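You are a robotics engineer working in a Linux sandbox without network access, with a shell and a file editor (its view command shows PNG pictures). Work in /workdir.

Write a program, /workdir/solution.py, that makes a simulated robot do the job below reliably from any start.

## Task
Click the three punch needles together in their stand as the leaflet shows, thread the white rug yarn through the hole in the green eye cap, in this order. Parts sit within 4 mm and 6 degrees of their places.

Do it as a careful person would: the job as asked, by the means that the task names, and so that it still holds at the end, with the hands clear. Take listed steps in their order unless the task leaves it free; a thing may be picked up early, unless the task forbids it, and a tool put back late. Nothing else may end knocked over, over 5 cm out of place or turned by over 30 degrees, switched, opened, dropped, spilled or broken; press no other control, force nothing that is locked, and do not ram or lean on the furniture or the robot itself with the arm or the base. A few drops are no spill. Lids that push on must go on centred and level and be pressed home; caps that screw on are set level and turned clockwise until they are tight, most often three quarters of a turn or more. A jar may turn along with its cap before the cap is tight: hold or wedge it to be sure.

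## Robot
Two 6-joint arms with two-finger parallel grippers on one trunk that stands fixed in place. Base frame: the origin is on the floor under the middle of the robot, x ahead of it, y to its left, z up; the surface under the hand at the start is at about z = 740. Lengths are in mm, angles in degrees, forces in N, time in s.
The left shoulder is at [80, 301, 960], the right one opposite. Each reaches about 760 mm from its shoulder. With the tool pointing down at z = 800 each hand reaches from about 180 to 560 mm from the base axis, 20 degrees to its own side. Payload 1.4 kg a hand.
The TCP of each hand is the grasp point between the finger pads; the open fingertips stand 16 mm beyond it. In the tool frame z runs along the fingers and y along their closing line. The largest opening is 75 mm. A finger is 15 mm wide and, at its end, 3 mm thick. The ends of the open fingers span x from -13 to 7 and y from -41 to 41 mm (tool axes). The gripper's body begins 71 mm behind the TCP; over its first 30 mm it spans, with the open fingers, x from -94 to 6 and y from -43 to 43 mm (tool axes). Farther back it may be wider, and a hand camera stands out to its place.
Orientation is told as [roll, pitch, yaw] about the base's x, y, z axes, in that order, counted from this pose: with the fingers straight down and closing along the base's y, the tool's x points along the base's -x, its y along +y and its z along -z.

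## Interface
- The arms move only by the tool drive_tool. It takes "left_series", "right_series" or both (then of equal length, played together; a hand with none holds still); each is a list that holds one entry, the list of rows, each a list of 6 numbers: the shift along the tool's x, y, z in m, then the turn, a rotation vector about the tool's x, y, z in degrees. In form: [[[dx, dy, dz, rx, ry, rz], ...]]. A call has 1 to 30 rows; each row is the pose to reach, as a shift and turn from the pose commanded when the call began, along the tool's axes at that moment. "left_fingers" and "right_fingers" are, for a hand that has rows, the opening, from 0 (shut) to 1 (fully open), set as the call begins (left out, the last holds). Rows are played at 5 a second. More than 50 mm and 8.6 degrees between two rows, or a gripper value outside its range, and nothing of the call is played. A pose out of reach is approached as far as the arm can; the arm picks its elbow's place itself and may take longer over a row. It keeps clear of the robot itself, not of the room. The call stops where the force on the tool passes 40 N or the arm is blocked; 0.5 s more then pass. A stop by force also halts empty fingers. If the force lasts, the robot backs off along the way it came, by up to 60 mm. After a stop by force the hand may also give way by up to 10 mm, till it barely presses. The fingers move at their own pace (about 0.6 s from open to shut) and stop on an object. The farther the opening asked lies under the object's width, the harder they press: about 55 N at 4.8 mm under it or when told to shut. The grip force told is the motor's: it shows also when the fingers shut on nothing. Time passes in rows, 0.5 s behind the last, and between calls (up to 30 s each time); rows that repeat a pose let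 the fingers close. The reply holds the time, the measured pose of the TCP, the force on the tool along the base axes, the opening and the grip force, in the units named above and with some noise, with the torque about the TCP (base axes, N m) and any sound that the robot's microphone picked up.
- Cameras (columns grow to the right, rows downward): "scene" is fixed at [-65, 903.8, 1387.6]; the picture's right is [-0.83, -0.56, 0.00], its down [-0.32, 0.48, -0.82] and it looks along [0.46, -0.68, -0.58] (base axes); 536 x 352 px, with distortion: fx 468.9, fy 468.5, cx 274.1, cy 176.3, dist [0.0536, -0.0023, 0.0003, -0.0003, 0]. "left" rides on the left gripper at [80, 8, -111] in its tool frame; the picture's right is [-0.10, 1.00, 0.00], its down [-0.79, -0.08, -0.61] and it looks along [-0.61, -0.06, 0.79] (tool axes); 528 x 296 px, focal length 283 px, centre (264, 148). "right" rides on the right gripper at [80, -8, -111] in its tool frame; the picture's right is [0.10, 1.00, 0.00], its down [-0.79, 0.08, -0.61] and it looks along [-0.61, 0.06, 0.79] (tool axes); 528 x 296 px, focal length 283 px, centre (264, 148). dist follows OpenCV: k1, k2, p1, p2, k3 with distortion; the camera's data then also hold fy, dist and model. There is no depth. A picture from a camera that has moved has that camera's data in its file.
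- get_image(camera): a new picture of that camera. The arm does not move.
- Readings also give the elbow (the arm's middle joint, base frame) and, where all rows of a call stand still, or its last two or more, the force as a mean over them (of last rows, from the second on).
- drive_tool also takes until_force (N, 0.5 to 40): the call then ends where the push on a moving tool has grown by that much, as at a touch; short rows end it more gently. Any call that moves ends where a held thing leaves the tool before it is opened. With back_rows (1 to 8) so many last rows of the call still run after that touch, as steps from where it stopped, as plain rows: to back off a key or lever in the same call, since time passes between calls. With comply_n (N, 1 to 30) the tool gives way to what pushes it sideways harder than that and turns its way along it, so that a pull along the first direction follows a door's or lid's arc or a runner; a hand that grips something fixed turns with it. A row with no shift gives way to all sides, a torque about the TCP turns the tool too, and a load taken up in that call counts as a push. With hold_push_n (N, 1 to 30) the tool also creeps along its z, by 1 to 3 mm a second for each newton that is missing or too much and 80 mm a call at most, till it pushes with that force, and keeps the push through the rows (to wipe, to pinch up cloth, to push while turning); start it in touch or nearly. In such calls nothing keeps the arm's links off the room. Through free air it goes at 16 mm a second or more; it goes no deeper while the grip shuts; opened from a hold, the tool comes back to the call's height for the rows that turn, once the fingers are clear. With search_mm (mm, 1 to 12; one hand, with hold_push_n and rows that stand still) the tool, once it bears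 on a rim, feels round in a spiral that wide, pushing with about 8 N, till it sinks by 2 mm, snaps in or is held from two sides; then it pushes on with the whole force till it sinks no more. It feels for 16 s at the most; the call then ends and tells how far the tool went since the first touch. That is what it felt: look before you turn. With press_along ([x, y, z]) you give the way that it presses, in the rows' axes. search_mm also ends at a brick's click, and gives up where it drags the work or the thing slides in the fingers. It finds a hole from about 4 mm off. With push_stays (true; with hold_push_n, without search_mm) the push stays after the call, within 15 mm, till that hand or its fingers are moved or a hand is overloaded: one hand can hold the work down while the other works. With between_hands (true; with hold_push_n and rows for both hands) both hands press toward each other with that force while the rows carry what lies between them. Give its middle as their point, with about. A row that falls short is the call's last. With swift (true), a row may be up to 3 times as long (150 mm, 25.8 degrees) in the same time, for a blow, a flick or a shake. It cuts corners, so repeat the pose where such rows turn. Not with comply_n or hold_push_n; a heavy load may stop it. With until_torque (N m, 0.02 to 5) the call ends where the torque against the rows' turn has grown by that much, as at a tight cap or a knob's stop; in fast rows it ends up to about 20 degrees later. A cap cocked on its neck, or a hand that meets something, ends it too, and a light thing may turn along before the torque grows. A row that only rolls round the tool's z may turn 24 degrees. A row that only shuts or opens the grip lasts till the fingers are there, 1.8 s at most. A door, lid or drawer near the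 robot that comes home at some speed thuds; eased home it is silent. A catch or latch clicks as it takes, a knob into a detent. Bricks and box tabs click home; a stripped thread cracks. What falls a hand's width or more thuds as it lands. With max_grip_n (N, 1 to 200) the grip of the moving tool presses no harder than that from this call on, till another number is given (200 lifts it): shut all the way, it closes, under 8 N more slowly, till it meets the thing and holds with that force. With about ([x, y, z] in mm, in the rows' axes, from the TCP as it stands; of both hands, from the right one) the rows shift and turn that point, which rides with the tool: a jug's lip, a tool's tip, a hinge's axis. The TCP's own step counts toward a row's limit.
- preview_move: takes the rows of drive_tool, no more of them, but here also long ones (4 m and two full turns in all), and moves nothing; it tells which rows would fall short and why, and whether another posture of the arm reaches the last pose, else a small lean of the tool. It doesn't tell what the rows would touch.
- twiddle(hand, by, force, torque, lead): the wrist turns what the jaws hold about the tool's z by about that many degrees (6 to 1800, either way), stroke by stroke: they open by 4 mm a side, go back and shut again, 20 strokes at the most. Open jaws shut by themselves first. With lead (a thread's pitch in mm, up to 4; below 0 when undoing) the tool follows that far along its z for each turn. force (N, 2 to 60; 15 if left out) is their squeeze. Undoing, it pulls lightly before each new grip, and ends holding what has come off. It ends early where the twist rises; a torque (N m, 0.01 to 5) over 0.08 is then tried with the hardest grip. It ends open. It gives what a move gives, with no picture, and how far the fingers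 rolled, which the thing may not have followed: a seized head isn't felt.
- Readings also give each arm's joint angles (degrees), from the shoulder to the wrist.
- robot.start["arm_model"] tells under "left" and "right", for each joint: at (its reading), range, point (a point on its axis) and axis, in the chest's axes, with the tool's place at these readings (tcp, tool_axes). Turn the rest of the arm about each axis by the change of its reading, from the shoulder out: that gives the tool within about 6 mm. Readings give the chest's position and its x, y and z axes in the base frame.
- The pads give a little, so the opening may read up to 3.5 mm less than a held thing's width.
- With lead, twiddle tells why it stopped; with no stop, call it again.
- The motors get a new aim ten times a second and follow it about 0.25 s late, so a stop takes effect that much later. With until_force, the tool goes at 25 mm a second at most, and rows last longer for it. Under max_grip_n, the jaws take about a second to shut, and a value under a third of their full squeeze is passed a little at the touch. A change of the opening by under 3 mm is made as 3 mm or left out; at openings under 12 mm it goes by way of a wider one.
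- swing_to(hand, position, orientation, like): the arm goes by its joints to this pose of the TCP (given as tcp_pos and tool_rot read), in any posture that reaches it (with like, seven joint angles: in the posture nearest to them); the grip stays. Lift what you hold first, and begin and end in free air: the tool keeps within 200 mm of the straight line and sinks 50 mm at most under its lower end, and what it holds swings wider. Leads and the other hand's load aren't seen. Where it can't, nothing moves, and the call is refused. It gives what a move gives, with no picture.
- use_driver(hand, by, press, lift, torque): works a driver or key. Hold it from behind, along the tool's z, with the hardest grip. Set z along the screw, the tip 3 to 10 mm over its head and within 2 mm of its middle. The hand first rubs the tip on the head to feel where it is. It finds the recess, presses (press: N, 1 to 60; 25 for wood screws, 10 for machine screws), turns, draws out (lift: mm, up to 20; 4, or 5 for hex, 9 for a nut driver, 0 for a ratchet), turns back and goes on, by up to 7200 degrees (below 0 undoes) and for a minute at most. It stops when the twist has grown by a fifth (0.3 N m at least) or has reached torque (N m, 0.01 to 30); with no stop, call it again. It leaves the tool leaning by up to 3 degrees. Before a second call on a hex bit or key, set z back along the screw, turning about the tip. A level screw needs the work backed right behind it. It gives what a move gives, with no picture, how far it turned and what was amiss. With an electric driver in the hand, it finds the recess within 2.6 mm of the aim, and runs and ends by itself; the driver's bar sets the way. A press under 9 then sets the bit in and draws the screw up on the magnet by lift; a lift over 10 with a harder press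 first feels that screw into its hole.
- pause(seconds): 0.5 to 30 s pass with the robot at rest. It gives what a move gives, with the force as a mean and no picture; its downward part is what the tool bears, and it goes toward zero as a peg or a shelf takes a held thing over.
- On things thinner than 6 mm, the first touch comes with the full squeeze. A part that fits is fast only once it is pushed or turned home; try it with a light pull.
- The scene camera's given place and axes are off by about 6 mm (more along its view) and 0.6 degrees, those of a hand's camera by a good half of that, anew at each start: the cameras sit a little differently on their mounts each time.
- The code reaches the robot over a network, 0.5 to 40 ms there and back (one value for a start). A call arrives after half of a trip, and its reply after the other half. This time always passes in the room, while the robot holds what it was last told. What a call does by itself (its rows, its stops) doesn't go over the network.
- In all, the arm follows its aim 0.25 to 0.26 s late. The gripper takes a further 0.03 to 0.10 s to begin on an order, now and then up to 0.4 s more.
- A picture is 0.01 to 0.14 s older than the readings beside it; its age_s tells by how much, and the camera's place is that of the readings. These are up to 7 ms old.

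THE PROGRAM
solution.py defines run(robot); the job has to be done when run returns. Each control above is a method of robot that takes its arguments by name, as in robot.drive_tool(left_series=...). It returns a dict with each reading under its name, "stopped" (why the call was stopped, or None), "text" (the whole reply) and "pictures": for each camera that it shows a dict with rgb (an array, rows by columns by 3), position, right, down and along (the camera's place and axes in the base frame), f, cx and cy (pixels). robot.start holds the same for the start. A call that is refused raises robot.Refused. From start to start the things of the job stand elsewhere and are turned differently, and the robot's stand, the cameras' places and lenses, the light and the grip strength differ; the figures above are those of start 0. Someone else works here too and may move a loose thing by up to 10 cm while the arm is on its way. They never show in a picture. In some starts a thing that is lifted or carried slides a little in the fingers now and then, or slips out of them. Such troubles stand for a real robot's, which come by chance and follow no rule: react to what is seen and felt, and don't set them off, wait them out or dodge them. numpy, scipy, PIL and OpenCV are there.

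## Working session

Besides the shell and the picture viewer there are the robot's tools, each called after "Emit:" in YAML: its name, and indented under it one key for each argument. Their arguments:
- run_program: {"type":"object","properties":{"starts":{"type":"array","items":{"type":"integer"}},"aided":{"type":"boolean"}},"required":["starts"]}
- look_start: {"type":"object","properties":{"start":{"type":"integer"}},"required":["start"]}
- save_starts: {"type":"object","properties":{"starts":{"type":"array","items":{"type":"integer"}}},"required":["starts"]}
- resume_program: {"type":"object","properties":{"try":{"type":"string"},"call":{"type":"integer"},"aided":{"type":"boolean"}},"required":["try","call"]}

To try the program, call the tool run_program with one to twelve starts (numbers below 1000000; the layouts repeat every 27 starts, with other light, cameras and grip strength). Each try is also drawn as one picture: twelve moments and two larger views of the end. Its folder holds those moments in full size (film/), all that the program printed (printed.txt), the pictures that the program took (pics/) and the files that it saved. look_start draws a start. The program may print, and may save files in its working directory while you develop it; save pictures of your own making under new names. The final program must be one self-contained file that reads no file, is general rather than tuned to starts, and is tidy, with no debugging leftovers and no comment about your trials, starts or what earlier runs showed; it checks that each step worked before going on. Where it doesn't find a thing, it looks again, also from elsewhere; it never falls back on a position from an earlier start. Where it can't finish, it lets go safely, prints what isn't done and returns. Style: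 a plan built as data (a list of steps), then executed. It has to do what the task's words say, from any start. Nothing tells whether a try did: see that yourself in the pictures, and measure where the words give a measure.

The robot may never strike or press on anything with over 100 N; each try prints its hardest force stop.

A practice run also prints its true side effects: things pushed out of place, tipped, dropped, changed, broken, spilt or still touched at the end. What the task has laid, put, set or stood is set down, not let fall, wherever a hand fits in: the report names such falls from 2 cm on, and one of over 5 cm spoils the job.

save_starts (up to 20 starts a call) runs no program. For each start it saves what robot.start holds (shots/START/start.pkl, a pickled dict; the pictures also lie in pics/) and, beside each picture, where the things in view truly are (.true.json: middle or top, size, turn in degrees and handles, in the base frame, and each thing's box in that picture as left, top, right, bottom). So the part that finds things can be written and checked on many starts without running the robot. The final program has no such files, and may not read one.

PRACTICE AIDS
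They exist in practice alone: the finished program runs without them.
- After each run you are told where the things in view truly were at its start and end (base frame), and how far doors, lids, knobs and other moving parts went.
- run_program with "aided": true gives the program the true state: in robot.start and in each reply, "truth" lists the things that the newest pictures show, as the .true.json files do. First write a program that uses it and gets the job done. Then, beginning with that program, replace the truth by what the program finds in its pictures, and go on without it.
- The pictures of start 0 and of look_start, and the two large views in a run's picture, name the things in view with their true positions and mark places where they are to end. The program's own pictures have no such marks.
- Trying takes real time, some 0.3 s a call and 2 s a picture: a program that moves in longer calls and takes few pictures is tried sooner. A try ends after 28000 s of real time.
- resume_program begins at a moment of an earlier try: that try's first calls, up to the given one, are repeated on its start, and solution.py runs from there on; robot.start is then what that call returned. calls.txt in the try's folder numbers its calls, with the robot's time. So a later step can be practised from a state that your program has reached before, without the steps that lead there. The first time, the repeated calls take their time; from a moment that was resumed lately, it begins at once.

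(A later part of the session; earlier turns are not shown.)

```bash
cd /workdir && cat src/p9*.py src/pa*.py
```

```text
# ---------------------------------------------------------------- choosing how to take a part

FINGER_TIP = np.array([[5.6, 0, 15], [-8.1, 0, 15]])
HOVER = 50.0
ROLLS = np.arange(0.0, 360, 10)


@dataclass
class Grip:
    """How a kind of part is held."""
    width: float
    opening: float
    pad: tuple  # where its axis crosses the finger pads, in the tool frame
    middle: float  # the place on its axis that is held
    floor: float  # the fingertips stay above this place on its axis
    depth: float  # and reach at most so far past the axis when it lies on the table
    pitches: tuple  # angles between the fingers and its downward axis
    ahead: float = 0.0  # leaning fingers reach so much farther past its axis
    skew: float = 0.0  # degrees by which the fingers stand askew to it as it lies
    liking: float = 1.0


PAD = (-1.3, 0, 10)
GRIPS = {"point": Grip(15.5, 34, (-1.3, 0, 10.5), 0, -5, 6.1, both_ways(0, 15, 30, 45, 50, 55, 60, 65, 75, 90)),
         "handle": Grip(19.6, 44, (-1.5, 0, 8), 1.5, -30, 9, both_ways(0, 30, 52, 60, 70, 80, 90)),
         "cap": Grip(24, 44, PAD, 0, -4.4, 20, both_ways(0, 10, 20, 30, 40, 50), ahead=3)}
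PRESS_GRIPS = {"handle": Grip(23, 44, (-1.3, 0, 9), 35, 15, 20, both_ways(0, 10, 20, 30)),
               "cap": Grip(24, 44, PAD, 0, -4.4, 20, both_ways(0, 10, 20, 30))}
SPARE_GRIPS = {  # these serve only to move a lying part to a better place
    kind: sorted((Grip(width, (width + 8) / math.cos(math.radians(skew)) + abs(skew) / 3.3, PAD, middle, -99, depth,
                       both_ways(43, 49, 56, 65, 77, 90, 103, 115, 124, 131, 137), skew=skew, liking=liking * min(1, depth / 6) / (1 + abs(skew) / 40))
                  for (width, middle, liking), depth, skew in itertools.product(places, depths, both_ways(0, 15, 30, 45))),
                 key=lambda grip: -grip.liking)
    for kind, places, depths in (("point", [(15.5, 0, 0.5), (3, -21, 0.4)], (6, 4, 3)),
                                 ("handle", [(19.6, 1.5, 0.5), (17, -17, 0.45), (17, 20, 0.45)], (8, 5, 3.3)), ("cap", [], ()))}
SEATED = {"point": 7, "handle": 52, "cap": 44.5}  # height of a part's origin over that of what it sits on


def hold_for(grip, pitch):
    """A part's pose in the tool frame when it is held at a pitch."""
    R = about(1, 180 + pitch)
    corners, past = FINGER_TIP - grip.pad, R[:, 0] * np.sign(R[2, 0])
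    along = max(grip.middle, grip.floor - (corners @ R[:, 2]).min())
    back = max(0, (corners @ past).max() - grip.depth) * (abs(pitch) > 42) - grip.ahead * min(1, abs(pitch) / 30)
    return pose(R, grip.pad - along * R[:, 2] + back * past)


def as_gripped(place, grip, roll):
    """The place that a part takes up in fingers that stand at a roll round it."""
    pivot = at(*carry(place, grip.middle * UP))
    return rolled(rolled(pivot, grip.skew) @ inverse(pivot) @ place, roll)


def support_of(name):
    part = PARTS[name]
    return {"point": "stand", "handle": f"{part.colour} point", "cap": f"{part.colour} handle"}[part.kind]


def seat_on_support(name):
    part = PARTS[name]
    return at(*(HOLES[part.colour] if part.kind == "point" else (0, 0)), SEATED[part.kind])


def seat_of(cell, name):
    """Where a part belongs, going by what is in place already."""
    support = support_of(name)
    placed = support == "stand" or support in cell.known() and cell.parent(support) == support_of(support)
    return (cell.place(support) if placed else seat_of(cell, support)) @ seat_on_support(name)


def ease(cell, hand, stations, opening, loose, firm=()):
    """From 0 (impossible) to 1, how easily a tool passes through each series of poses (station, series, 4, 4).

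    It may come close to the firm shapes, whose places are well known, and keeps farther off the loose ones.
    """
    if not stations.size:
        return np.zeros(0)
    q = cell.arms[hand].joints_for(stations)
    score = np.clip(joint_room(q).min(0) / 16 - 0.1, 0, 1) * (np.abs(np.diff(q, axis=0)).max((0, 2)) < 30)
    for bump in cell.arms[hand].bumps:
        offsets = offset_of(bump, stations)
        score /= 1 + 9 * ((norm(offsets[..., :3]) < 35) & (norm(offsets[..., 3:]) < 22)).any(0)
    balls = gripper_balls(hand, opening)
    wanted = np.concatenate([np.clip(2.4 - 0.08 * balls[:, 2], 1.2, 10), np.full(12, 20)])
    for postures in q:
        if (live := score > 0).any():
            rooms = cell.rooms(hand, postures[live], firm, balls, 21) / wanted
            score[live] = np.minimum(score[live], 1.4 * rooms.min(-1) - 0.4)
        if (live := score > 0).any():
            rooms = clearance(*cell.arm_balls(hand, postures[live], balls), loose, 26) / (wanted + 5)
            score[live] = np.minimum(score[live], rooms.min(-1) + 0.1)
    return np.maximum(score, 0)


def from_above(tools):
    return shifted(tools, np.array([0, HOVER / 2, HOVER])[:, None, None] * UP)


@dataclass
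class Grasp:
    hand: str
    grip: Grip
    pitch: float
    roll: float  # of the hand round the part's axis
    score: float


def seat_options(cell, hand, name, hold):
    """The ease of seating a held part at each roll."""
    tools = rolled(seat_of(cell, name), ROLLS) @ inverse(hold)
    return ease(cell, hand, from_above(tools), GRIPS[PARTS[name].kind].opening,
                cell.shapes([name, "stand"]), [cell.shape("stand")])


def pick_options(cell, hand, name, places, hold, opening, lean=30):
    """The ease of taking a part from each of some places, or of laying it there, with the jaws less than lean off level."""
    tools = places @ inverse(hold)
    scores = np.clip(1 - np.abs(tools[:, 2, 1]) / math.sin(math.radians(lean)), 0, 1)
    scores[scores > 0] *= ease(cell, hand, from_above(tools[scores > 0]), opening, cell.shapes([name]))
    return scores


def seat_table(cell, name):
    """For each hand and pitch, the ease of seating a part that was taken at each roll."""
    grip, table = GRIPS[PARTS[name].kind], {}
    for hand, pitch in itertools.product(HANDS, grip.pitches):
        scores = seat_options(cell, hand, name, hold_for(grip, pitch))
        scores = np.minimum(scores, ndimage.uniform_filter1d(scores, 3, mode="wrap"))
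        table[hand, pitch] = np.maximum(scores, np.roll(scores, len(ROLLS) // 2) if PARTS[name].kind == "cap" else scores.max())
    return table


def pick_grasps(cell, name):
    """The grasps by which a part can be taken from where it is, the easiest first."""
    kind, place, grasps = PARTS[name].kind, cell.place(name), []
    usual = [GRIPS[kind], replace(GRIPS[kind], opening=GRIPS[kind].width + 7, liking=0.4)]
    for grip in usual + (SPARE_GRIPS[kind] if abs(place[2, 2]) < 0.5 else []):
        spare = grip not in usual
        if spare and any(grasp.score > 0.6 * grip.liking for grasp in grasps):
            break
        rolls = np.arange(0.0, 360, 5) if spare else ROLLS
        holds = np.array([hold_for(grip, pitch) for pitch in grip.pitches]).repeat(len(rolls), 0)
        pitches, rolls = np.repeat(grip.pitches, len(rolls)), np.tile(rolls, len(grip.pitches))
        for hand in HANDS:
            scores = pick_options(cell, hand, name, as_gripped(place, grip, rolls), holds, grip.opening, 60 if spare else 30)
            scores *= grip.liking * (1 - np.abs(pitches) / 150 * (kind == "cap"))
            grasps += [Grasp(hand, grip, *values) for values in zip(pitches, rolls, scores) if values[-1] > 0]
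    return sorted(grasps, key=lambda grasp: -grasp.score)


def both(first, second):
    """The ease of doing two things."""
    return np.minimum(first, second) + 0.2 * first * second


def best_direct(name, grasps, table):
    """The grasp that serves best both to pick a part up and to seat it."""
    def seating(grasp):
        fit = grasp.grip not in SPARE_GRIPS[PARTS[name].kind]
        return table[grasp.hand, grasp.pitch][round(grasp.roll / 10)] if fit else 0

    return max((replace(grasp, score=both(grasp.score, seating(grasp))) for grasp in grasps), key=lambda grasp: grasp.score)


def free_spots(cell, count, room, skip=()):
    """Random spots on the table, among the things of the job, with so much room round them."""
    low, high = cell.span
    spots = np.column_stack([cell.rng.uniform(low[:2], high[:2], (count, 2)), np.full(count, TABLE + 8)])
    return spots[clearance(spots, 0, cell.shapes(skip), room + 1) > room]


def relay_places(cell, name, table):
    """Free places on the table from which a part could be taken and seated, and how easily."""
    part, grip, places, scores = PARTS[name], GRIPS[PARTS[name].kind], [], []
    for hand in HANDS:
        pitches = [pitch for pitch in grip.pitches if (abs(pitch) >= 45) != (part.kind == "cap")]
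        for pitch in sorted(pitches, key=lambda pitch: -table[hand, pitch].max())[:4]:
            spots = free_spots(cell, 900, 20 - part.stages[0, 0], [name])
            if cell.yarn is not None:
                spots = spots[norm(spots[:, None] - cell.yarn[::3]).min(-1) > 55]
            rolls = cell.rng.choice(ROLLS if part.kind == "cap" else [90, 270], len(spots))
            places.append(lying(part, spots, cell.rng.uniform(0, 360, len(spots))))
            scores.append(both(pick_options(cell, hand, name, rolled(places[-1], rolls), hold_for(grip, pitch), grip.opening),
                               table[hand, pitch][np.round(rolls / 10).astype(int)]))
    return np.concatenate(places), np.concatenate(scores)


def plan_laying(cell, hand, name, hold, roll, places, scores):
    """The score and the pose of the best of some rated places for laying a part down that is held so."""
    best = np.argsort(-scores)[:400]
    rolls = np.array([roll, roll + 180] if PARTS[name].kind == "cap" else [90, 270])
    places = rolled(places[best, None], rolls).reshape(-1, 4, 4)
    scores = both(np.repeat(scores[best], 2) + 0.02, pick_options(cell, hand, name, places, hold, GRIPS[PARTS[name].kind].opening))
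    scores /= 1 + norm(pos(places) - pos(cell.place(name))) / 2500
    return scores.max(), places[scores.argmax()]


def plan_relay(cell, name, grasps, rated):
    """The best grasp for moving a part to one of some rated places, and that place."""
    offers, tried = [], set()
    for grasp in grasps:
        if (sort := (grasp.hand, grasp.pitch // 25, grasp.roll // 90)) not in tried and len(tried) < 10:
            tried.add(sort)
            score, place = plan_laying(cell, grasp.hand, name, hold_for(grasp.grip, grasp.pitch), grasp.roll, *rated)
            offers.append((replace(grasp, score=both(grasp.score, score)), place))
    return max(offers, key=lambda offer: offer[0].score)


def plan_press(cell, name):
    """The grasp from above in which pressing down bends an arm least."""
    grip, place, grasps = PRESS_GRIPS[PARTS[name].kind], cell.place(name), []
    for hand, pitch in itertools.product(HANDS, grip.pitches):
        tools = rolled(place, ROLLS) @ inverse(hold_for(grip, pitch))
        scores = ease(cell, hand, from_above(tools), grip.opening, cell.shapes([name, "stand"]), [cell.shape("stand")])
        for roll, score, tool in zip(ROLLS[scores > 0], scores[scores > 0], tools[scores > 0]):
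            bend = np.abs(jacobian(hand, cell.arms[hand].joints_for(tool))[2] / STIFFNESS)
            grasps.append(Grasp(hand, grip, pitch, roll, score / (1 + 5 * norm(bend)) / (1 + abs(pitch) / 60)))
    if not grasps:
        raise Trouble(f"no hand can get over the {name}")
    return max(grasps, key=lambda grasp: grasp.score * cell.rng.uniform(0.9, 1))
# ---------------------------------------------------------------- taking, seating and clicking a part

PRESS_FORCES = (5, 9, 12, 15, 17, 19, 21, 24, 27, 30, 30)
EASY_ENOUGH = 0.22
SLIDING = (3.5, 0.1, 3.5, 0.3, 9, 0)  # mm and degrees by which a part may shift in the fingers


def read_eye(cell, name, hands=HANDS):
    """Look at a cap from above and turn its frame along the hole of its eye."""
    target = carry(cell.place(name), EYE_CENTRE * UP)
    picture = cell.view(target, (0, 40), hands, lambda sights: 1 / (1 + (angle_between(sights, -UP) / 12) ** 2))
    if name not in picture.found:
        return False
    cell.belief.roll(name, eye_roll(picture, cell.place(name), PARTS[name].colour))
    return True


def seen_in_place(cell, name):
    """Whether a part shows where it is believed to be, from any of a few sides."""
    target, rate = carry(cell.place(name), cell.thing(name).middles().mean(0)), lambda sights: 1
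    slants = (0, 45) if cell.parent(name) is None else (0, 30) if PARTS[name].kind == "point" else (48, 70)
    for _ in range(4):
        picture = cell.view(target, slants, rate=rate)
        if name in picture.found:
            return True
        rate = from_elsewhere(picture, target)
    return False


def check_place(cell, name):
    """Make sure by sight that a part is where it should be, and else give up its place."""
    if not seen_in_place(cell, name):
        cell.check_stand(2 if cell.parent(name) else math.inf)
        cell.forget(name)
        raise Trouble(f"the {name} is not where it should be")


def close_on(cell, name, grasp):
    """Come down round a part, looking at it on the way, and shut the fingers on it."""
    hand, arm, grip, hold = grasp.hand, cell.arms[grasp.hand], grasp.grip, hold_for(grasp.grip, grasp.pitch)

    def target(height):
        return shifted(as_gripped(cell.place(name), grip, grasp.roll) @ inverse(hold), height * UP)

    for checked in (False, True):
        cell.park(OTHER[hand])
        arm.set_fingers(grip.opening)
        cell.go(hand, arm.joints_for(target(HOVER)))
        missed = name in cell.look(hand).missed
        if checked or not (cell.stand_misses if cell.parent(name) else missed):
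            break
        check_place(cell, name)
    arm.slide(target(10))
    cell.look(hand)
    arm.slide(target(1), free=False)
    arm.settle(target(0), grip.pad, 1.0, give=3.5)
    arm.grip = grip
    arm.set_fingers(0)
    arm.hold_still(2)
    if not -3.5 < arm.gap - grip.width < 1.5 + abs(grip.skew) / 3:
        arm.bumps.append(arm.tool)
        raise Trouble(f"the fingers did not shut on the {name}")


def let_go(cell, hand, opening):
    """Open a hand and lift it clear."""
    arm = cell.arms[hand]
    arm.set_fingers(opening)
    arm.slide(shifted(arm.tool, HOVER * UP))


def check_hold(cell, name):
    """Make sure that a part is still in the fingers."""
    arm = cell.arms[cell.parent(name)]
    if arm.gap < min(arm.grip.width / 3, arm.grip.width - 4):
        cell.forget(name)
        raise Trouble(f"the {name} slipped out of the fingers")
    cell.belief.loosen(name, (0.25, 0.02, 0.25, 0.05, 0.7, 0))


def pick(cell, name, grasp):
    arm = cell.arms[grasp.hand]
    close_on(cell, name, grasp)
    hold = inverse(arm.tool) @ as_gripped(cell.place(name), grasp.grip, grasp.roll)
    hold = pose(about(1, math.degrees(math.atan2(hold[0, 2], hold[2, 2]))), pos(hold) * [1, 0, 1])
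    cell.belief.put(name, hold, (1, 0.4, 1, 0.7, 3, 0.01), grasp.hand)
    cell.clicked.discard(name)
    arm.slide(shifted(arm.tool, HOVER * UP))
    check_hold(cell, name)
    cell.look(grasp.hand, new_hold=True)


def sink(arm, target, point, down_to):
    """Lower a point of the tool in short steps to a height over its target; gives the height that it got to."""
    for _ in range(14):
        height = -arm.miss(target(0), point)[2]
        if height < down_to or arm.force[2] > 7:
            break
        arm.creep(target(max(height - 2.5, down_to - 1.2)), point, rows=3)
    return height


def lay_down(cell, name, place):
    """Set a held part down on the table."""
    hand, part = cell.parent(name), PARTS[name]
    arm = cell.arms[hand]

    def target(height):
        return shifted(place @ inverse(cell.belief.relative(name)), height * UP)

    cell.go(hand, arm.joints_for(target(HOVER)))
    check_hold(cell, name)
    cell.look(hand)
    arm.slide(target(6))
    sink(arm, target, arm.grip.pad, 1.8)
    cell.belief.put(name, *resting(part, place))
    let_go(cell, hand, arm.grip.opening)


def bring_watcher(cell, hand, spot, lowered):
    """Have the other hand's camera look at a spot from the side, clear of a hand on its way down; gives the cameras."""
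    arm = cell.arms[hand]
    own = pos(arm.tool @ cell.belief.mounts[hand])
    keep_off = cell.arm_shapes(hand) + arm_shapes(hand, arm.joints_for(lowered), lowered, arm.grip.opening) + [Rod(own, spot, 0)]

    def rate(sights):
        return (0.3 + norm(np.cross(sights, unit(spot - own))) ** 2) * np.minimum(0.4 - sights[:, 2], 1)

    return [OTHER[hand], hand] if cell.bring_camera(spot, (35, 80), (OTHER[hand],), rate, keep_off) else [hand]


def seat(cell, name, roll):
    """Lower a held part onto what it belongs on, watched by the other hand's camera, and let go of it."""
    hand, part, support = cell.parent(name), PARTS[name], support_of(name)
    arm, watcher = cell.arms[hand], OTHER[hand]
    scores = seat_options(cell, hand, name, cell.belief.relative(name))
    scores = ndimage.uniform_filter1d(scores, 3, mode="wrap") * (scores > 0)
    roll = ROLLS[np.argmax(scores * (ROLLS % 180 == roll % 180) if part.kind == "cap" else scores)]
    enter, aim, enough = {"point": (NEEDLE[part.colour], 7, 14), "handle": (10, 2.2, 3.7), "cap": (7, 2.2, 3.7)}[part.kind]

    def target(height):
        return shifted(rolled(seat_of(cell, name), roll) @ inverse(cell.belief.relative(name)), height * UP)

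    def mouth():
        return carry(cell.belief.relative(name), [0, 0, part.stages[0, 0]])

    cell.go(hand, arm.joints_for(target(enter + 25)))
    for attempt in range(3):
        check_hold(cell, name)
        cell.look(hand)
        arm.slide(target(enter + 12))
        eyes = bring_watcher(cell, hand, carry(arm.tool, mouth()) - 6 * UP, target(0))
        pictures = [cell.look(eye) for eye in eyes]
        if attempt or not any(name in picture.found for picture in pictures[:1 if name in pictures[0].missed else 2]):
            cell.belief.loosen(name, SLIDING)
            if not any([name in cell.look(eye, new_hold=True).found for eye in eyes]):
                raise Trouble(f"the {name} does not sit in the fingers as it did")
        cell.check_stand()
        for _ in range(2):
            arm.settle(target(enter + 4), mouth(), 0.8)
            check_hold(cell, name)
            for eye in eyes:
                cell.look(eye)
        arm.settle(target(enter + 3), mouth(), 1.0)
        if part.kind == "point":
            arm.slide(target(enter - 7), free=False, pace=4)
            if -arm.miss(target(enter - 7), mouth())[2] < 4:
                arm.slide(target(8), free=False, pace=6)
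        if sink(arm, target, mouth(), aim) < enough:
            break
        arm.slide(target(enter + 15))
    else:
        raise Trouble(f"the {name} does not go on")
    check_hold(cell, name)
    arm.set_fingers(GRIPS[part.kind].opening)
    cell.belief.put(name, seat_on_support(name), (0.5, 0.5, 0.1 if part.kind == "point" else 1, 0.8, 0.8, 0.01), support)
    cell.park(watcher)
    arm.slide(shifted(arm.tool, HOVER * UP))


def make_handy(cell, name, colours):
    """Move a part to a better place while that is possible, if the needles of some colours would bar the way to it."""
    feet = [carry(cell.place("stand"), [*HOLES[colour], 0]) for colour in colours]
    needles = [Rod(foot, foot + 110 * UP, 14) for foot in feet]
    for _ in range(2):
        if name not in cell.known():
            locate(cell, name)
        with cell.supposing(needles):
            later = max([grasp.score for grasp in pick_grasps(cell, name)], default=0)
        grasps = pick_grasps(cell, name) if later < EASY_ENOUGH else []
        if not grasps or grasps[0].score < 1.5 * later:
            return
        locate(cell, name)
        grasps, table = pick_grasps(cell, name), seat_table(cell, name)
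        with cell.supposing(needles):
            rated = relay_places(cell, name, table)
        if grasps and (relay := plan_relay(cell, name, grasps, rated))[0].score > later:
            pick(cell, name, relay[0])
            lay_down(cell, name, relay[1])


def found_on_seat(cell, name):
    """Whether a part sits where it belongs; one that was lost from sight near there is looked for again."""
    seat_spot = pos(seat_of(cell, name))
    if name not in cell.known() and norm(cell.last_seen.get(name, np.zeros(3)) - seat_spot) < 60:
        cell.belief.put(name, seat_on_support(name), (1.5, 1.5, 3, 3, 3, 0.01), support_of(name))
        if not seen_in_place(cell, name):
            cell.forget(name)
    return cell.is_seated(name)


def check_support(cell, name):
    """Make sure that what a part belongs on is still in its place."""
    if support_of(name) in PARTS and not found_on_seat(cell, name):
        check_place(cell, support_of(name))


def take_to_seat(cell, name):
    """Take a part, if need be by way of a better place on the table, and seat it."""
    for relays_left in (2, 1, 0):
        locate(cell, name)
        if PARTS[name].kind == "cap":
            read_eye(cell, name)
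        grasps, table = pick_grasps(cell, name), seat_table(cell, name)
        if not grasps:
            raise Trouble(f"no hand can get at the {name}")
        grasp = best_direct(name, grasps, table)
        if grasp.score > EASY_ENOUGH or not relays_left:
            break
        carrier, place = plan_relay(cell, name, grasps, relay_places(cell, name, table))
        if carrier.score < 1.5 * grasp.score:
            break
        pick(cell, name, carrier)
        lay_down(cell, name, place)
    if grasp.score <= 0:
        raise Trouble(f"no hand can both take and seat the {name}")
    pick(cell, name, grasp)
    seat(cell, name, grasp.roll)


def set_in_place(cell, name):
    if not found_on_seat(cell, name):
        take_to_seat(cell, name)
    check_place(cell, name)


def click(cell, name):
    """Press a part home until it is heard to snap in."""
    if name in cell.clicked:
        return
    grasp, grip = plan_press(cell, name), PRESS_GRIPS[PARTS[name].kind]
    arm = cell.arms[grasp.hand]
    close_on(cell, name, grasp)
    rest, goal, snaps = arm.aim.copy(), arm.tool, arm.snaps
    for force in PRESS_FORCES:
        arm.lean(force, goal, grip.pad)
        if arm.snaps > snaps:
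            cell.clicked.add(name)
            break
    arm.send(np.linspace(arm.aim, rest, 6)[1:])
    let_go(cell, grasp.hand, grip.opening)
    cell.belief.put(name, seat_on_support(name), (0.2, 0.2, 0.2, 0.3, 0.3, 0.01), support_of(name))
    if name not in cell.clicked:
        check_place(cell, name)
        raise Trouble(f"the {name} did not click")


def eye_error(cell, name):
    """By how many degrees a cap's eye is turned from standing across the stand, as the middle one of three looks."""
    errors = []
    for _ in range(5):
        if len(errors) < 3 and read_eye(cell, name):
            errors.append(bearing(rot(cell.place(name))[:, 0]) - bearing(rot(cell.place("stand"))[:, 0]))
    if not errors:
        check_place(cell, name)
        raise Trouble(f"the eye of the {name} cannot be made out")
    cell.belief.put(name, seat_on_support(name), (0.2, 0.2, 0.2, 0.3, 0.3, 0.01), support_of(name))
    return wrap(errors[0] + np.median(wrap(np.subtract(errors, errors[0]), 180)), 180)


def square_eye(cell, name):
    """Turn a needle by its cap until the eye stands as the leaflet shows it."""
    grip = PRESS_GRIPS["cap"]
    for allowed in (2.2, 2.2, 2.4, 2.6, 2.8, 3, 3.2, 3.5):
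        error = eye_error(cell, name)
        if abs(error) < allowed:
            return
        grasp = plan_press(cell, name)
        arm = cell.arms[grasp.hand]
        close_on(cell, name, grasp)
        pivot = at(*carry(arm.tool, grip.pad))
        turns = np.linspace(0, -np.clip(error, -20, 20), 2 + int(min(abs(error), 20) / 5))[1:]
        for goal in rolled(pivot, turns) @ inverse(pivot) @ arm.tool:
            arm.creep(goal, grip.pad, rows=4)
        let_go(cell, grasp.hand, grip.opening)
    raise Trouble(f"the eye of the {name} does not come square")
```

```bash
cd /workdir && cat src/p6*.py src/p7*.py
```

```text
# ---------------------------------------------------------------- moving an arm

DEAD_BAND = np.array([0.25, 0.85, 0.48, 0.46, 0.39, 0.39])  # degrees by which friction holds a joint off its aim
PLAY = np.array([0.19, 0.06, 0.02, 0.04, 0.08, 0.08])  # degrees of slack behind the motor
SCATTER = np.array([0.12, 0.2, 0.15, 0.18, 0.12, 0.12])  # degrees by which a short step of a joint misses
STRICT, LAX = np.array([1, 1, 0.6, 0.7, 0.7, 0.5]), np.array([1, 1, 1, 0.1, 0.1, 0.1])  # weights on shift and turn
STIFFNESS = np.radians([75.0, 75, 75, 15, 11, 11])  # N m for each degree
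FULL_GAP = 75.0


class Trouble(Exception):
    """A step did not work out."""


class Arm:
    """Drives one arm along true paths, making up for the friction and slack of its joints."""

    def __init__(self, robot, hand, belief):
        self.robot, self.hand, self.belief = robot, hand, belief
        self.slack, self.snaps, self.bumps, self.grip = np.zeros(6), 0, [], None
        self.read(robot.start)
        self.aim = self.motor.copy()
        self.opening = self.gap

    def read(self, reply):
        def reading(name):
            return reply[f"{self.hand}_{name}"]

        self.told = pose(told_rotation(reading("tool_rot")), reading("tcp_pos"))
        self.motor = np.delete(reading("joint angles"), 2)
        self.sharpen(self.told)
        self.gap = reading("finger_gap")
        self.force = np.array(reply.get(f"{self.hand}_mean force") or reading("ft_force"))
        self.torque = np.array(reading("ft_torque"))
        self.text = reply["text"]
        self.snaps += "snap" in str(reply.get("heard"))

    def sharpen(self, told):
        """A told pose gives the joint angles more finely than their own readings."""
        exact = solve_joints(self.hand, told)
        if np.all(np.abs(exact - self.motor) < 0.6):
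            self.motor = exact

    @property
    def q(self):
        return self.motor - self.slack

    @property
    def tool(self):
        return self.belief.tool(self.hand, self.q)

    def joints_for(self, T, near=None):
        """Joint angles that put the true tool at poses T; NaN where there are none."""
        q = np.broadcast_to(self.q if near is None else near, T.shape[:-2] + (6,))
        for _ in range(4):
            found = solve_joints(self.hand, T @ inverse(self.belief.tool(self.hand, q)) @ forward(self.hand, q))
            q = np.where(np.isnan(found), q, found)
        return found

    def send(self, aims, **options):
        """Play joint aims as rows, with more between those that lie too far apart."""
        aims = np.vstack([self.aim, aims])
        steps = offset_of(forward(self.hand, aims[:-1]), forward(self.hand, aims[1:]))
        counts = 1 + np.maximum(norm(steps[:, :3]) / 44, norm(steps[:, 3:]) / 7.6).astype(int)
        aims = np.vstack([np.linspace(a, b, count + 1)[1:] for a, b, count in zip(aims, aims[1:], counts)])
        for rows in np.split(aims, range(30, len(aims), 30)):
            before = self.motor
            moves = offset_of(forward(self.hand, self.aim), forward(self.hand, rows)) * [1e-3, 1e-3, 1e-3, 1, 1, 1]
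            reply = self.robot.drive_tool(**{f"{self.hand}_series": [moves.tolist()]}, **options)
            self.read(reply)
            self.slack = np.clip(self.slack + self.motor - before, -PLAY, PLAY)
            self.belief.travel(self.hand, np.abs(self.motor - before).sum())
            self.aim = rows[-1].copy()
            if reply["stopped"] or "out of reach" in self.text:
                self.aim = self.motor.copy()
                self.bumps.append(self.tool)
                raise Trouble(f"the {self.hand} arm stopped short")

    def follow(self, path, free=True, **options):
        """Take the joints through a path, a row for each of its points; free says that it ends in free air."""
        for begin in range(0, len(path), 29):
            lead = np.clip(self.aim - self.q, -DEAD_BAND - PLAY, DEAD_BAND + PLAY)
            turning, run, aims = self.q, np.zeros(6), []
            for q in path[begin:begin + 29]:
                step = np.where(np.abs(q - turning) > 0.03, q - turning, 0)
                lead = np.where(step != 0, np.sign(step) * (DEAD_BAND + PLAY), lead)
                run = np.where(step * run < 0, step, run + step)
                turning = turning + step
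                aims.append(turning + lead)
            self.send(np.array(aims + aims[-1:]), **options)
            self.slack = np.where(np.abs(run) > 0.6, np.sign(run) * PLAY, self.slack)
            if begin + 29 >= len(path):
                self.come_to_rest()
            if free and norm(self.force) < 8:
                off = self.motor + (np.abs(run) > 0.6) * np.sign(run) * DEAD_BAND - self.aim
                usual = np.where(np.abs(run) > 0.6, 0.3, DEAD_BAND + 0.3)
                self.aim += off - np.clip(off, -usual, usual)

    def paced(self, path, pace):
        """Rows along a finely divided joint path, easing in and out; pace is the longest step in mm."""
        tools = forward(self.hand, path)
        steps = offset_of(tools[:-1], tools[1:])
        effort = np.max([norm(steps[:, :3]) / pace, norm(steps[:, 3:]) / min(5.8, 0.4 * pace),
                         np.abs(np.diff(path, axis=0)).max(-1) / 8], 0)
        done = np.concatenate([[0], np.cumsum(effort + 1e-9)])
        count = int(done[-1] + 1.5) + 1
        speed = np.minimum(1, np.minimum(np.arange(count) + 0.8, np.arange(count)[::-1] + 0.8) / 2)
        marks = np.cumsum(speed) / speed.sum() * done[-1]
        return np.column_stack([np.interp(marks, done, angles) for angles in path.T])

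    def swing(self, stations, pace=32.0):
        """Go by the joints through the given postures."""
        rows, last = [], self.q
        for q in stations:
            rows.append(self.paced(np.linspace(last, q, 24), pace))
            last = q
        self.follow(np.vstack(rows))

    def slide(self, *goals, pace=12.0, **options):
        """Take the tool along straight lines through true poses."""
        rows, last = [], self.tool
        for goal in goals:
            path = self.joints_for(blend(last, goal, np.linspace(0, 1, 16)))
            if not joint_room(path[1:]).min() > -1.5:
                raise Trouble(f"the {self.hand} arm cannot reach along that line")
            rows.append(self.paced(path, pace))
            last = goal
        self.follow(np.vstack(rows), **options)

    def miss(self, goal, point):
        """The shift of a point of the tool and the turn, in base axes, that are still missing to a true pose."""
        return np.concatenate([carry(goal, point) - carry(self.tool, point), turn_of(rot(goal) @ rot(self.tool).T)])

    def rates(self, point):
        """Shift of a point of the tool (mm) and turn (degrees) in base axes for a degree of each joint."""
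        J = jacobian(self.hand, self.q)
        lever = spin(rot(self.tool), point)
        return np.vstack([np.radians(1000 * J[:3] + np.cross(J[3:].T, lever).T), J[3:]])

    def creep(self, goal, point=(0, 0, 0), weights=STRICT, rows=1):
        """One short step toward a true pose, by as few joints as will do, since each one that moves adds scatter."""
        J, miss = self.rates(point) * weights[:, None], self.miss(goal, point) * weights
        used = np.array(list(itertools.product((0, 1), repeat=6)))
        steps = np.linalg.pinv(J * used[:, None]) @ miss * used
        step = steps[np.argmin(norm(steps @ J.T - miss) ** 2 + used @ (SCATTER * norm(J.T)) ** 2)]
        way, lead = np.sign(step), self.aim - self.motor
        lead = np.where(way * lead > 0.6 * DEAD_BAND, lead, way * DEAD_BAND)
        taut = np.where(step != 0, self.q + way * PLAY + lead, self.aim)
        if step.any():
            self.send(np.linspace(taut + step, taut, rows)[::-1])

    def settle(self, goal, point=(0, 0, 0), within=0.6, weights=STRICT, give=0.0):
        """Creep on until a point of the tool is where a true pose has it; each try is content with a little less.

        Where the tool bears on something, the pose rises by up to give.
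        """
        for allowed in within + 0.07 * np.arange(16):
            if norm(self.miss(goal, point) * weights * [1, 1, 1, 0.6, 0.6, 0.6]) < allowed:
                break
            if give > 0 and self.force[2] > 6:
                goal, give = shifted(goal, 1.2 * UP), give - 1.2
            self.creep(goal, point, weights)
            if norm(self.force) > 12 and norm(self.miss(goal, point)[:3]) > 2.5:
                self.bumps.append(self.tool)
                raise Trouble(f"something is in the way of the {self.hand} hand")

    def lean(self, force, goal, point):
        """One step toward pressing straight down with a force at a point of the tool, which keeps the goal's attitude."""
        J = self.rates(point)
        torque = np.degrees(J[:3].T @ np.clip(self.force - force * UP, -5, 5)) / 1000
        upright = np.linalg.solve(J, self.miss(goal, point) * [0.3, 0.3, 0, 0.5, 0.5, 0.5])
        aims = np.linspace(self.aim, self.aim + 0.7 * torque / STIFFNESS + upright, 4)
        self.send(aims[[1, 2, 3, 3, 3, 3]])

    def hold_still(self, rows=3, **options):
        self.send(np.tile(self.aim, (rows, 1)), **options)

    def come_to_rest(self):
        """A stretched arm goes on swaying after a move."""
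        for _ in range(4 if self.q[2] < 48 else 0):
            before = self.motor
            self.hold_still(2)
            if np.abs(self.motor - before).max() < 0.4:
                break

    def set_fingers(self, opening):
        if opening != self.opening or abs(self.gap - opening) > 3:
            self.opening = opening
            self.hold_still(1, **{f"{self.hand}_fingers": float(np.clip(opening / FULL_GAP, 0, 1))})
# ---------------------------------------------------------------- the work place: arms, cameras and what is known

PARK = np.array([-55.0, -10, 110, 70, 90, 0])
UNSURVEYED = [Box(at(700, 200, TABLE), np.array([1100, 1600, 170])),
              Box(pose(about(1, -54), [740, 200, 873]), np.array([440, 800, 60])),
              Box(at(900, 200, 880), np.array([300, 800, 280]))]


class Cell:
    def __init__(self, robot):
        self.robot = robot
        first = {name: Picture(data, name) for name, data in robot.start["pictures"].items()}
        self.belief = Belief(first["scene"].told, {})
        self.arms = {hand: Arm(robot, hand, self.belief) for hand in HANDS}
        self.told_mounts = {hand: inverse(self.arms[hand].told) @ first[hand].told for hand in HANDS}
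        self.belief.mounts.update(self.told_mounts)
        self.gains = {hand: white_balance(first[hand].rgb) for hand in HANDS}
        self.furniture = {"unsurveyed": UNSURVEYED}
        self.last_seen, self.span, self.border, self.stand_misses = {}, None, 0.0, 0
        self.clicked = set()
        self.yarn = None  # its line on the table, from the free end on
        self.yarn_hand = self.pinch = self.held = None  # who holds it, how, and the shape of the end before the fingers
        self.threaded = None  # the direction in which it passes through the eye
        self.rng = np.random.default_rng(0)

    @property
    def postures(self):
        return {hand: arm.q for hand, arm in self.arms.items()}

    def known(self):
        return [name for name in THINGS if name in self.belief.frames]

    def place(self, name):
        return self.belief.place(name, self.postures)

    def parent(self, name):
        return self.belief.frames[name][0]

    def held_by(self, hand):
        return [name for name in self.known() if self.parent(name) == hand]

    def is_empty(self, hand):
        return not self.held_by(hand) and self.yarn_hand != hand

    def is_seated(self, name):
        return name in self.known() and self.parent(name) in THINGS

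    def borne_by(self, name):
        return [other for other in self.known() if self.parent(other) == name]

    def forget(self, name):
        """Give up a part's place, and the places of those on it."""
        for other in self.borne_by(name):
            self.forget(other)
        self.last_seen[name] = pos(self.place(name))
        del self.belief.frames[name]

    def thing(self, name):
        """A thing with those of its features that the parts put together leave in sight."""
        thing = THINGS[name]
        if name == "stand":
            filled = [PARTS[point].colour for point in self.borne_by(name)]
            return replace(thing, drums=[drum for drum in thing.drums if not drum.bare or drum.colour not in filled])
        if thing.kind == "point" and self.place(name)[2, 2] > 0.9:
            stub = [Drum(thing.colour, 7, 17, 3, slants=(0, 36), bare=True)]
            drums = [replace(drum, slants=(40, 180)) for drum in thing.drums] + [Drum(thing.colour, 7, 7, 7.4, "disc", slants=(0, 40))]
            return replace(thing, drums=[] if self.borne_by(name) else stub if self.parent(name) == "stand" else drums)
        return thing

    def shape(self, name):
        return THINGS[name].shape(self.place(name))

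    def shapes(self, skip=()):
        """The things and the furniture, as obstacles."""
        things = [self.shape(name) for name in self.known() if name not in skip]
        return things + [shape for name, shapes in self.furniture.items() if name not in skip for shape in shapes]

    @contextmanager
    def supposing(self, shapes):
        """Count some more shapes as obstacles for a while."""
        self.furniture["supposed"] = shapes
        try:
            yield
        finally:
            del self.furniture["supposed"]

    def screens(self):
        """The furniture that can hide a part from a camera."""
        return self.furniture.get("point block", []) + self.furniture.get("leaflet", [])[:1]

    def arm_shapes(self, hand):
        arm = self.arms[hand]
        return arm_shapes(hand, arm.q, arm.tool, arm.gap)

    def obstacles(self, hand):
        return self.shapes(self.held_by(hand)) + self.arm_shapes(OTHER[hand])

    def hand_balls(self, hand):
        """The gripper and what it holds."""
        balls = [gripper_balls(hand, self.arms[hand].gap)]
        balls += [part_balls(THINGS[name], self.belief.relative(name)) for name in self.held_by(hand)]
        return np.vstack(balls)

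    def arm_balls(self, hand, q, balls):
        """Centres and radii of the balls of a hand and its arm."""
        links, radii = link_balls(hand, q)
        return np.concatenate([carry(self.belief.tool(hand, q), balls[:, :3]), links], -2), np.append(balls[:, 3], radii)

    def rooms(self, hand, q, obstacles, balls, reach):
        """How far each ball of the hand and the arm stays from the table, the trunk and the obstacles."""
        points, radii = self.arm_balls(hand, q, balls)
        rooms = np.minimum(clearance(points, radii, obstacles, reach), points[..., 2] - radii - TABLE)
        rooms[..., -1] = np.minimum(rooms[..., -1], 2 * body_room(hand, q, balls) - 20)
        return rooms

    def room(self, hand, q, obstacles, balls=None, reach=40.0):
        return self.rooms(hand, q, obstacles, self.hand_balls(hand) if balls is None else balls, reach).min(-1)

    def route(self, hand, goal, margin=22.0):
        """Postures that lead an arm to goal by straight joint moves, or None."""
        arm, obstacles, balls = self.arms[hand], self.obstacles(hand), self.hand_balls(hand)
        ends = np.array([arm.q, goal])
        tight = self.room(hand, ends, obstacles, balls)

        def free(a, b):
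            way = np.linspace(a, b, 4 + int(np.abs(a - b) @ [0.5, 0.5, 0.4, 0.25, 0.2, 0.1]))
            gone = np.abs(way[:, None] - ends) @ [1, 1, 0.8, 0.5, 0.4, 0.2]
            needed = np.minimum(margin, (np.minimum(0.8 * tight, tight) - 0.5 + 0.7 * gone).min(-1))
            return np.all(self.room(hand, way, obstacles, balls, margin + 1) >= needed)

        if free(*ends):
            return [goal]
        tools = self.belief.tool(hand, ends)
        lifts = self.rng.uniform([-120, -60, 30], [30, 60, 220], (30, 1, 3))
        mixed = ends[0] + self.rng.uniform(-0.1, 1.1, (120, 6)) * (ends[1] - ends[0])
        extra = np.vstack([arm.joints_for(shifted(tools, lifts)).reshape(-1, 6),
                           mixed + self.rng.normal([0, -20, 0, 5, 0, 0], [8, 18, 20, 20, 12, 10], (120, 6))])
        extra = extra[joint_room(extra) > 2]
        nodes = np.vstack([ends, extra[self.room(hand, extra, obstacles, balls, margin + 6) > margin + 5]])
        costs, checked = norm((nodes[:, None] - nodes) * [1, 1, 1, 0.7, 0.6, 0.4]) + 8, set()
        for _ in range(150):
            previous = dijkstra(costs, indices=0, return_predecessors=True)[1]
            if previous[1] < 0:
                break
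            chain = [1]
            while chain[0] != 0:
                chain.insert(0, previous[chain[0]])
            for a, b in zip(chain, chain[1:]):
                if (a, b) not in checked and not free(nodes[a], nodes[b]):
                    costs[a, b] = costs[b, a] = 0
                    break
                checked.add((a, b))
            else:
                return list(nodes[chain[1:]])
        return None

    def go(self, hand, goal, pace=32.0):
        """Take an arm to a posture round everything that is known."""
        if not joint_room(goal) > -1.5:
            raise Trouble(f"the {hand} arm cannot reach there")
        if not self.get_to(hand, goal, pace):
            raise Trouble(f"no free way for the {hand} arm")

    def get_to(self, hand, goal, pace=32.0):
        """The same, but tells whether there was a way."""
        if np.abs(goal - self.arms[hand].q).max() < 0.5:
            return True
        if stations := self.route(hand, goal) or self.route(hand, goal, 10.0):
            self.arms[hand].swing(stations, pace)
        return bool(stations)

    def park(self, hand):
        if np.abs(self.arms[hand].q - PARK).max() > 3:
            self.go(hand, PARK)

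    def snap(self, hand):
        picture = Picture(self.robot.get_image(camera=hand)["pictures"][hand], hand)
        self.arms[hand].sharpen(picture.told @ inverse(self.told_mounts[hand]))
        picture.rgb *= self.gains[hand]
        picture.gap, picture.postures = self.arms[hand].gap, self.postures
        self.situate(picture)
        return picture

    def situate(self, picture):
        picture.place = self.belief.camera(picture)
        picture.screens = gripper_screens(self.belief.mounts[picture.camera], picture.gap)

    def viewpoints(self, hand, targets, distances, slants, count, obstacles, balls=None, margin=25.0):
        """Random free postures in which a hand's camera has a target in the clear upper middle of its view."""
        draw = self.rng.uniform
        slant = np.radians(draw(*slants, count))[:, None]
        ways = heading(draw(0, 360, count)) * np.sin(slant) - UP * np.cos(slant)
        aims = np.atleast_2d(targets)[self.rng.integers(len(np.atleast_2d(targets)), size=count)]
        cameras = pose(frame_along(ways) @ about(2, draw(0, 360, count)) @ about(0, -14),
                       aims - ways * np.exp(draw(*np.log(distances), count))[:, None])
        tools = cameras @ inverse(self.belief.mounts[hand])
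        q = self.arms[hand].joints_for(tools[joint_room(solve_joints(hand, tools)) > 0][:4000])
        q = q[joint_room(q) > 6]
        q = q[self.room(hand, q, obstacles, balls, margin + 1) > margin]
        return q, self.belief.tool(hand, q) @ self.belief.mounts[hand]

    def check_stand(self, misses=2):
        if self.stand_misses >= misses:
            raise Trouble("the stand is not where it was")

    def bring_camera(self, target, slants, hands, rate, keep_off=()):
        """Bring the camera of an empty hand close to a spot, with a free line of sight; gives that hand, or None.

        rate weighs the lines of sight. With both hands to choose from, the other one is parked.
        """
        offers = []
        for hand in hands:
            parked = arm_shapes(OTHER[hand], PARK, self.belief.tool(OTHER[hand], PARK), FULL_GAP)
            obstacles = self.shapes() + parked if len(hands) > 1 else self.obstacles(hand)
            balls = np.vstack([gripper_balls(hand, gap) for gap in (0, FULL_GAP)])
            q, cameras = self.viewpoints(hand, target, (130, 430), slants, 30000, obstacles, balls, 20.0)
            apart = clearance(*self.arm_balls(hand, q, balls), keep_off, 43).min(-1) > 42
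            q, cameras = q[apart], cameras[apart]
            sights, distances = unit(target - pos(cameras)), norm(target - pos(cameras))
            lines = target - sights[:, None] * np.geomspace(35, 170, 12)[:, None]
            scores = np.clip(clearance(lines, 0, obstacles, 15).min(-1) / 12, 0.01, 1) * rate(sights) / distances
            scores *= np.minimum(joint_room(q) / 14, 1) / (1 + norm(q - self.arms[hand].q) / 500)
            offers += [(scores[k], hand, q[k]) for k in np.argsort(-scores)[:4]]
        for _, hand, q in sorted(offers, key=lambda offer: -offer[0]):
            if len(hands) > 1:
                self.park(OTHER[hand])
            if self.get_to(hand, q):
                self.arms[hand].set_fingers(FULL_GAP)
                return hand
        return None

    def view(self, target, slants, hands=HANDS, rate=lambda sights: 1, keep_off=()):
        """Look at a spot from close by."""
        for angles in (slants, (0, 80)):
            if hand := self.bring_camera(target, angles, hands, rate, keep_off):
                return self.look(hand)
        raise Trouble("no camera can be brought near")

    def sight(self, picture, name, doubt, shapes, tipped=0):
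        """Look for a thing's outline in a picture near where it is believed to be."""
        thing, guess = self.thing(name), self.belief.place(name, picture.postures) @ nudge([0, 0, 0, 0, tipped, 0])
        blur = 2.5 * math.sqrt(np.trace(doubt[:3, :3]) / 2) * picture.f[0] / norm(picture.local(pos(guess)))
        if blur > 6:
            guess = rough_fit(picture, guess, thing.drums, min(1.2 * blur, 24))
        width = np.clip(2 + blur, 3, 6)
        floor = np.diag(np.square([0.7, 0.7, 0.7, 0.7, 0.7, 0.7]))
        place, (edges,) = fit_outline(lambda place, span: [thing.trace(picture, place, span, shapes)], guess,
                                      np.linalg.inv(3 * doubt + floor), (width, max(width / 2, 2.5), 2))
        return Sighting(edges, place)

    def sightings(self, picture, names=None):
        """What a picture confirms of the known things, and which it should show but does not."""
        known = self.known()
        places = {name: self.belief.place(name, picture.postures) for name in known}
        names = [name for name in names or known if self.thing(name).drums
                 and picture.shows(carry(places[name], THINGS[name].middles()), -15).any()
                 and norm(picture.local(pos(places[name]))) < 650]
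        found, missed, other_hand = {}, [], OTHER[picture.camera]
        fixed = self.screens() + arm_shapes(
            other_hand, picture.postures[other_hand], self.belief.place(other_hand, picture.postures), self.arms[other_hand].gap)
        for name, doubt in self.belief.doubts(picture, names).items():
            shapes = [THINGS[other].shape(places[other]) for other in known if other != name]
            tips = (0, -14, 14) if self.parent(name) in HANDS and doubt[4, 4] > 36 else (0,)
            sighting = max((self.sight(picture, name, doubt, shapes + fixed, tipped) for tipped in tips),
                           key=lambda seen: seen.hits)
            r = sighting.residuals(inverse(picture.place) @ places[name])
            surprise = r @ np.linalg.solve(sighting.root @ doubt @ sighting.root.T + np.eye(6), r)
            if sighting.hits >= max(10, 0.45 * sighting.looked) and surprise < 40:
                found[name] = sighting
            elif sighting.looked >= 20:
                missed.append(name)
        return found, missed

    def look(self, hand, new_hold=False):
        """Take a picture and learn from it; it keeps the names of what it found and missed.

        What the hand itself holds always looks the same to it, so that counts only once for each hold.
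        """
        picture = self.snap(hand)
        picture.found, picture.missed = self.sightings(picture)
        if news := {name: seen for name, seen in picture.found.items() if new_hold or self.parent(name) != hand}:
            self.belief.absorb([(picture, news)], rounds=3)
        if any(self.is_seated(name) or name == "stand" for name in picture.found):
            self.stand_misses = 0
        elif "stand" in picture.missed:
            self.stand_misses += 1
        return picture
```

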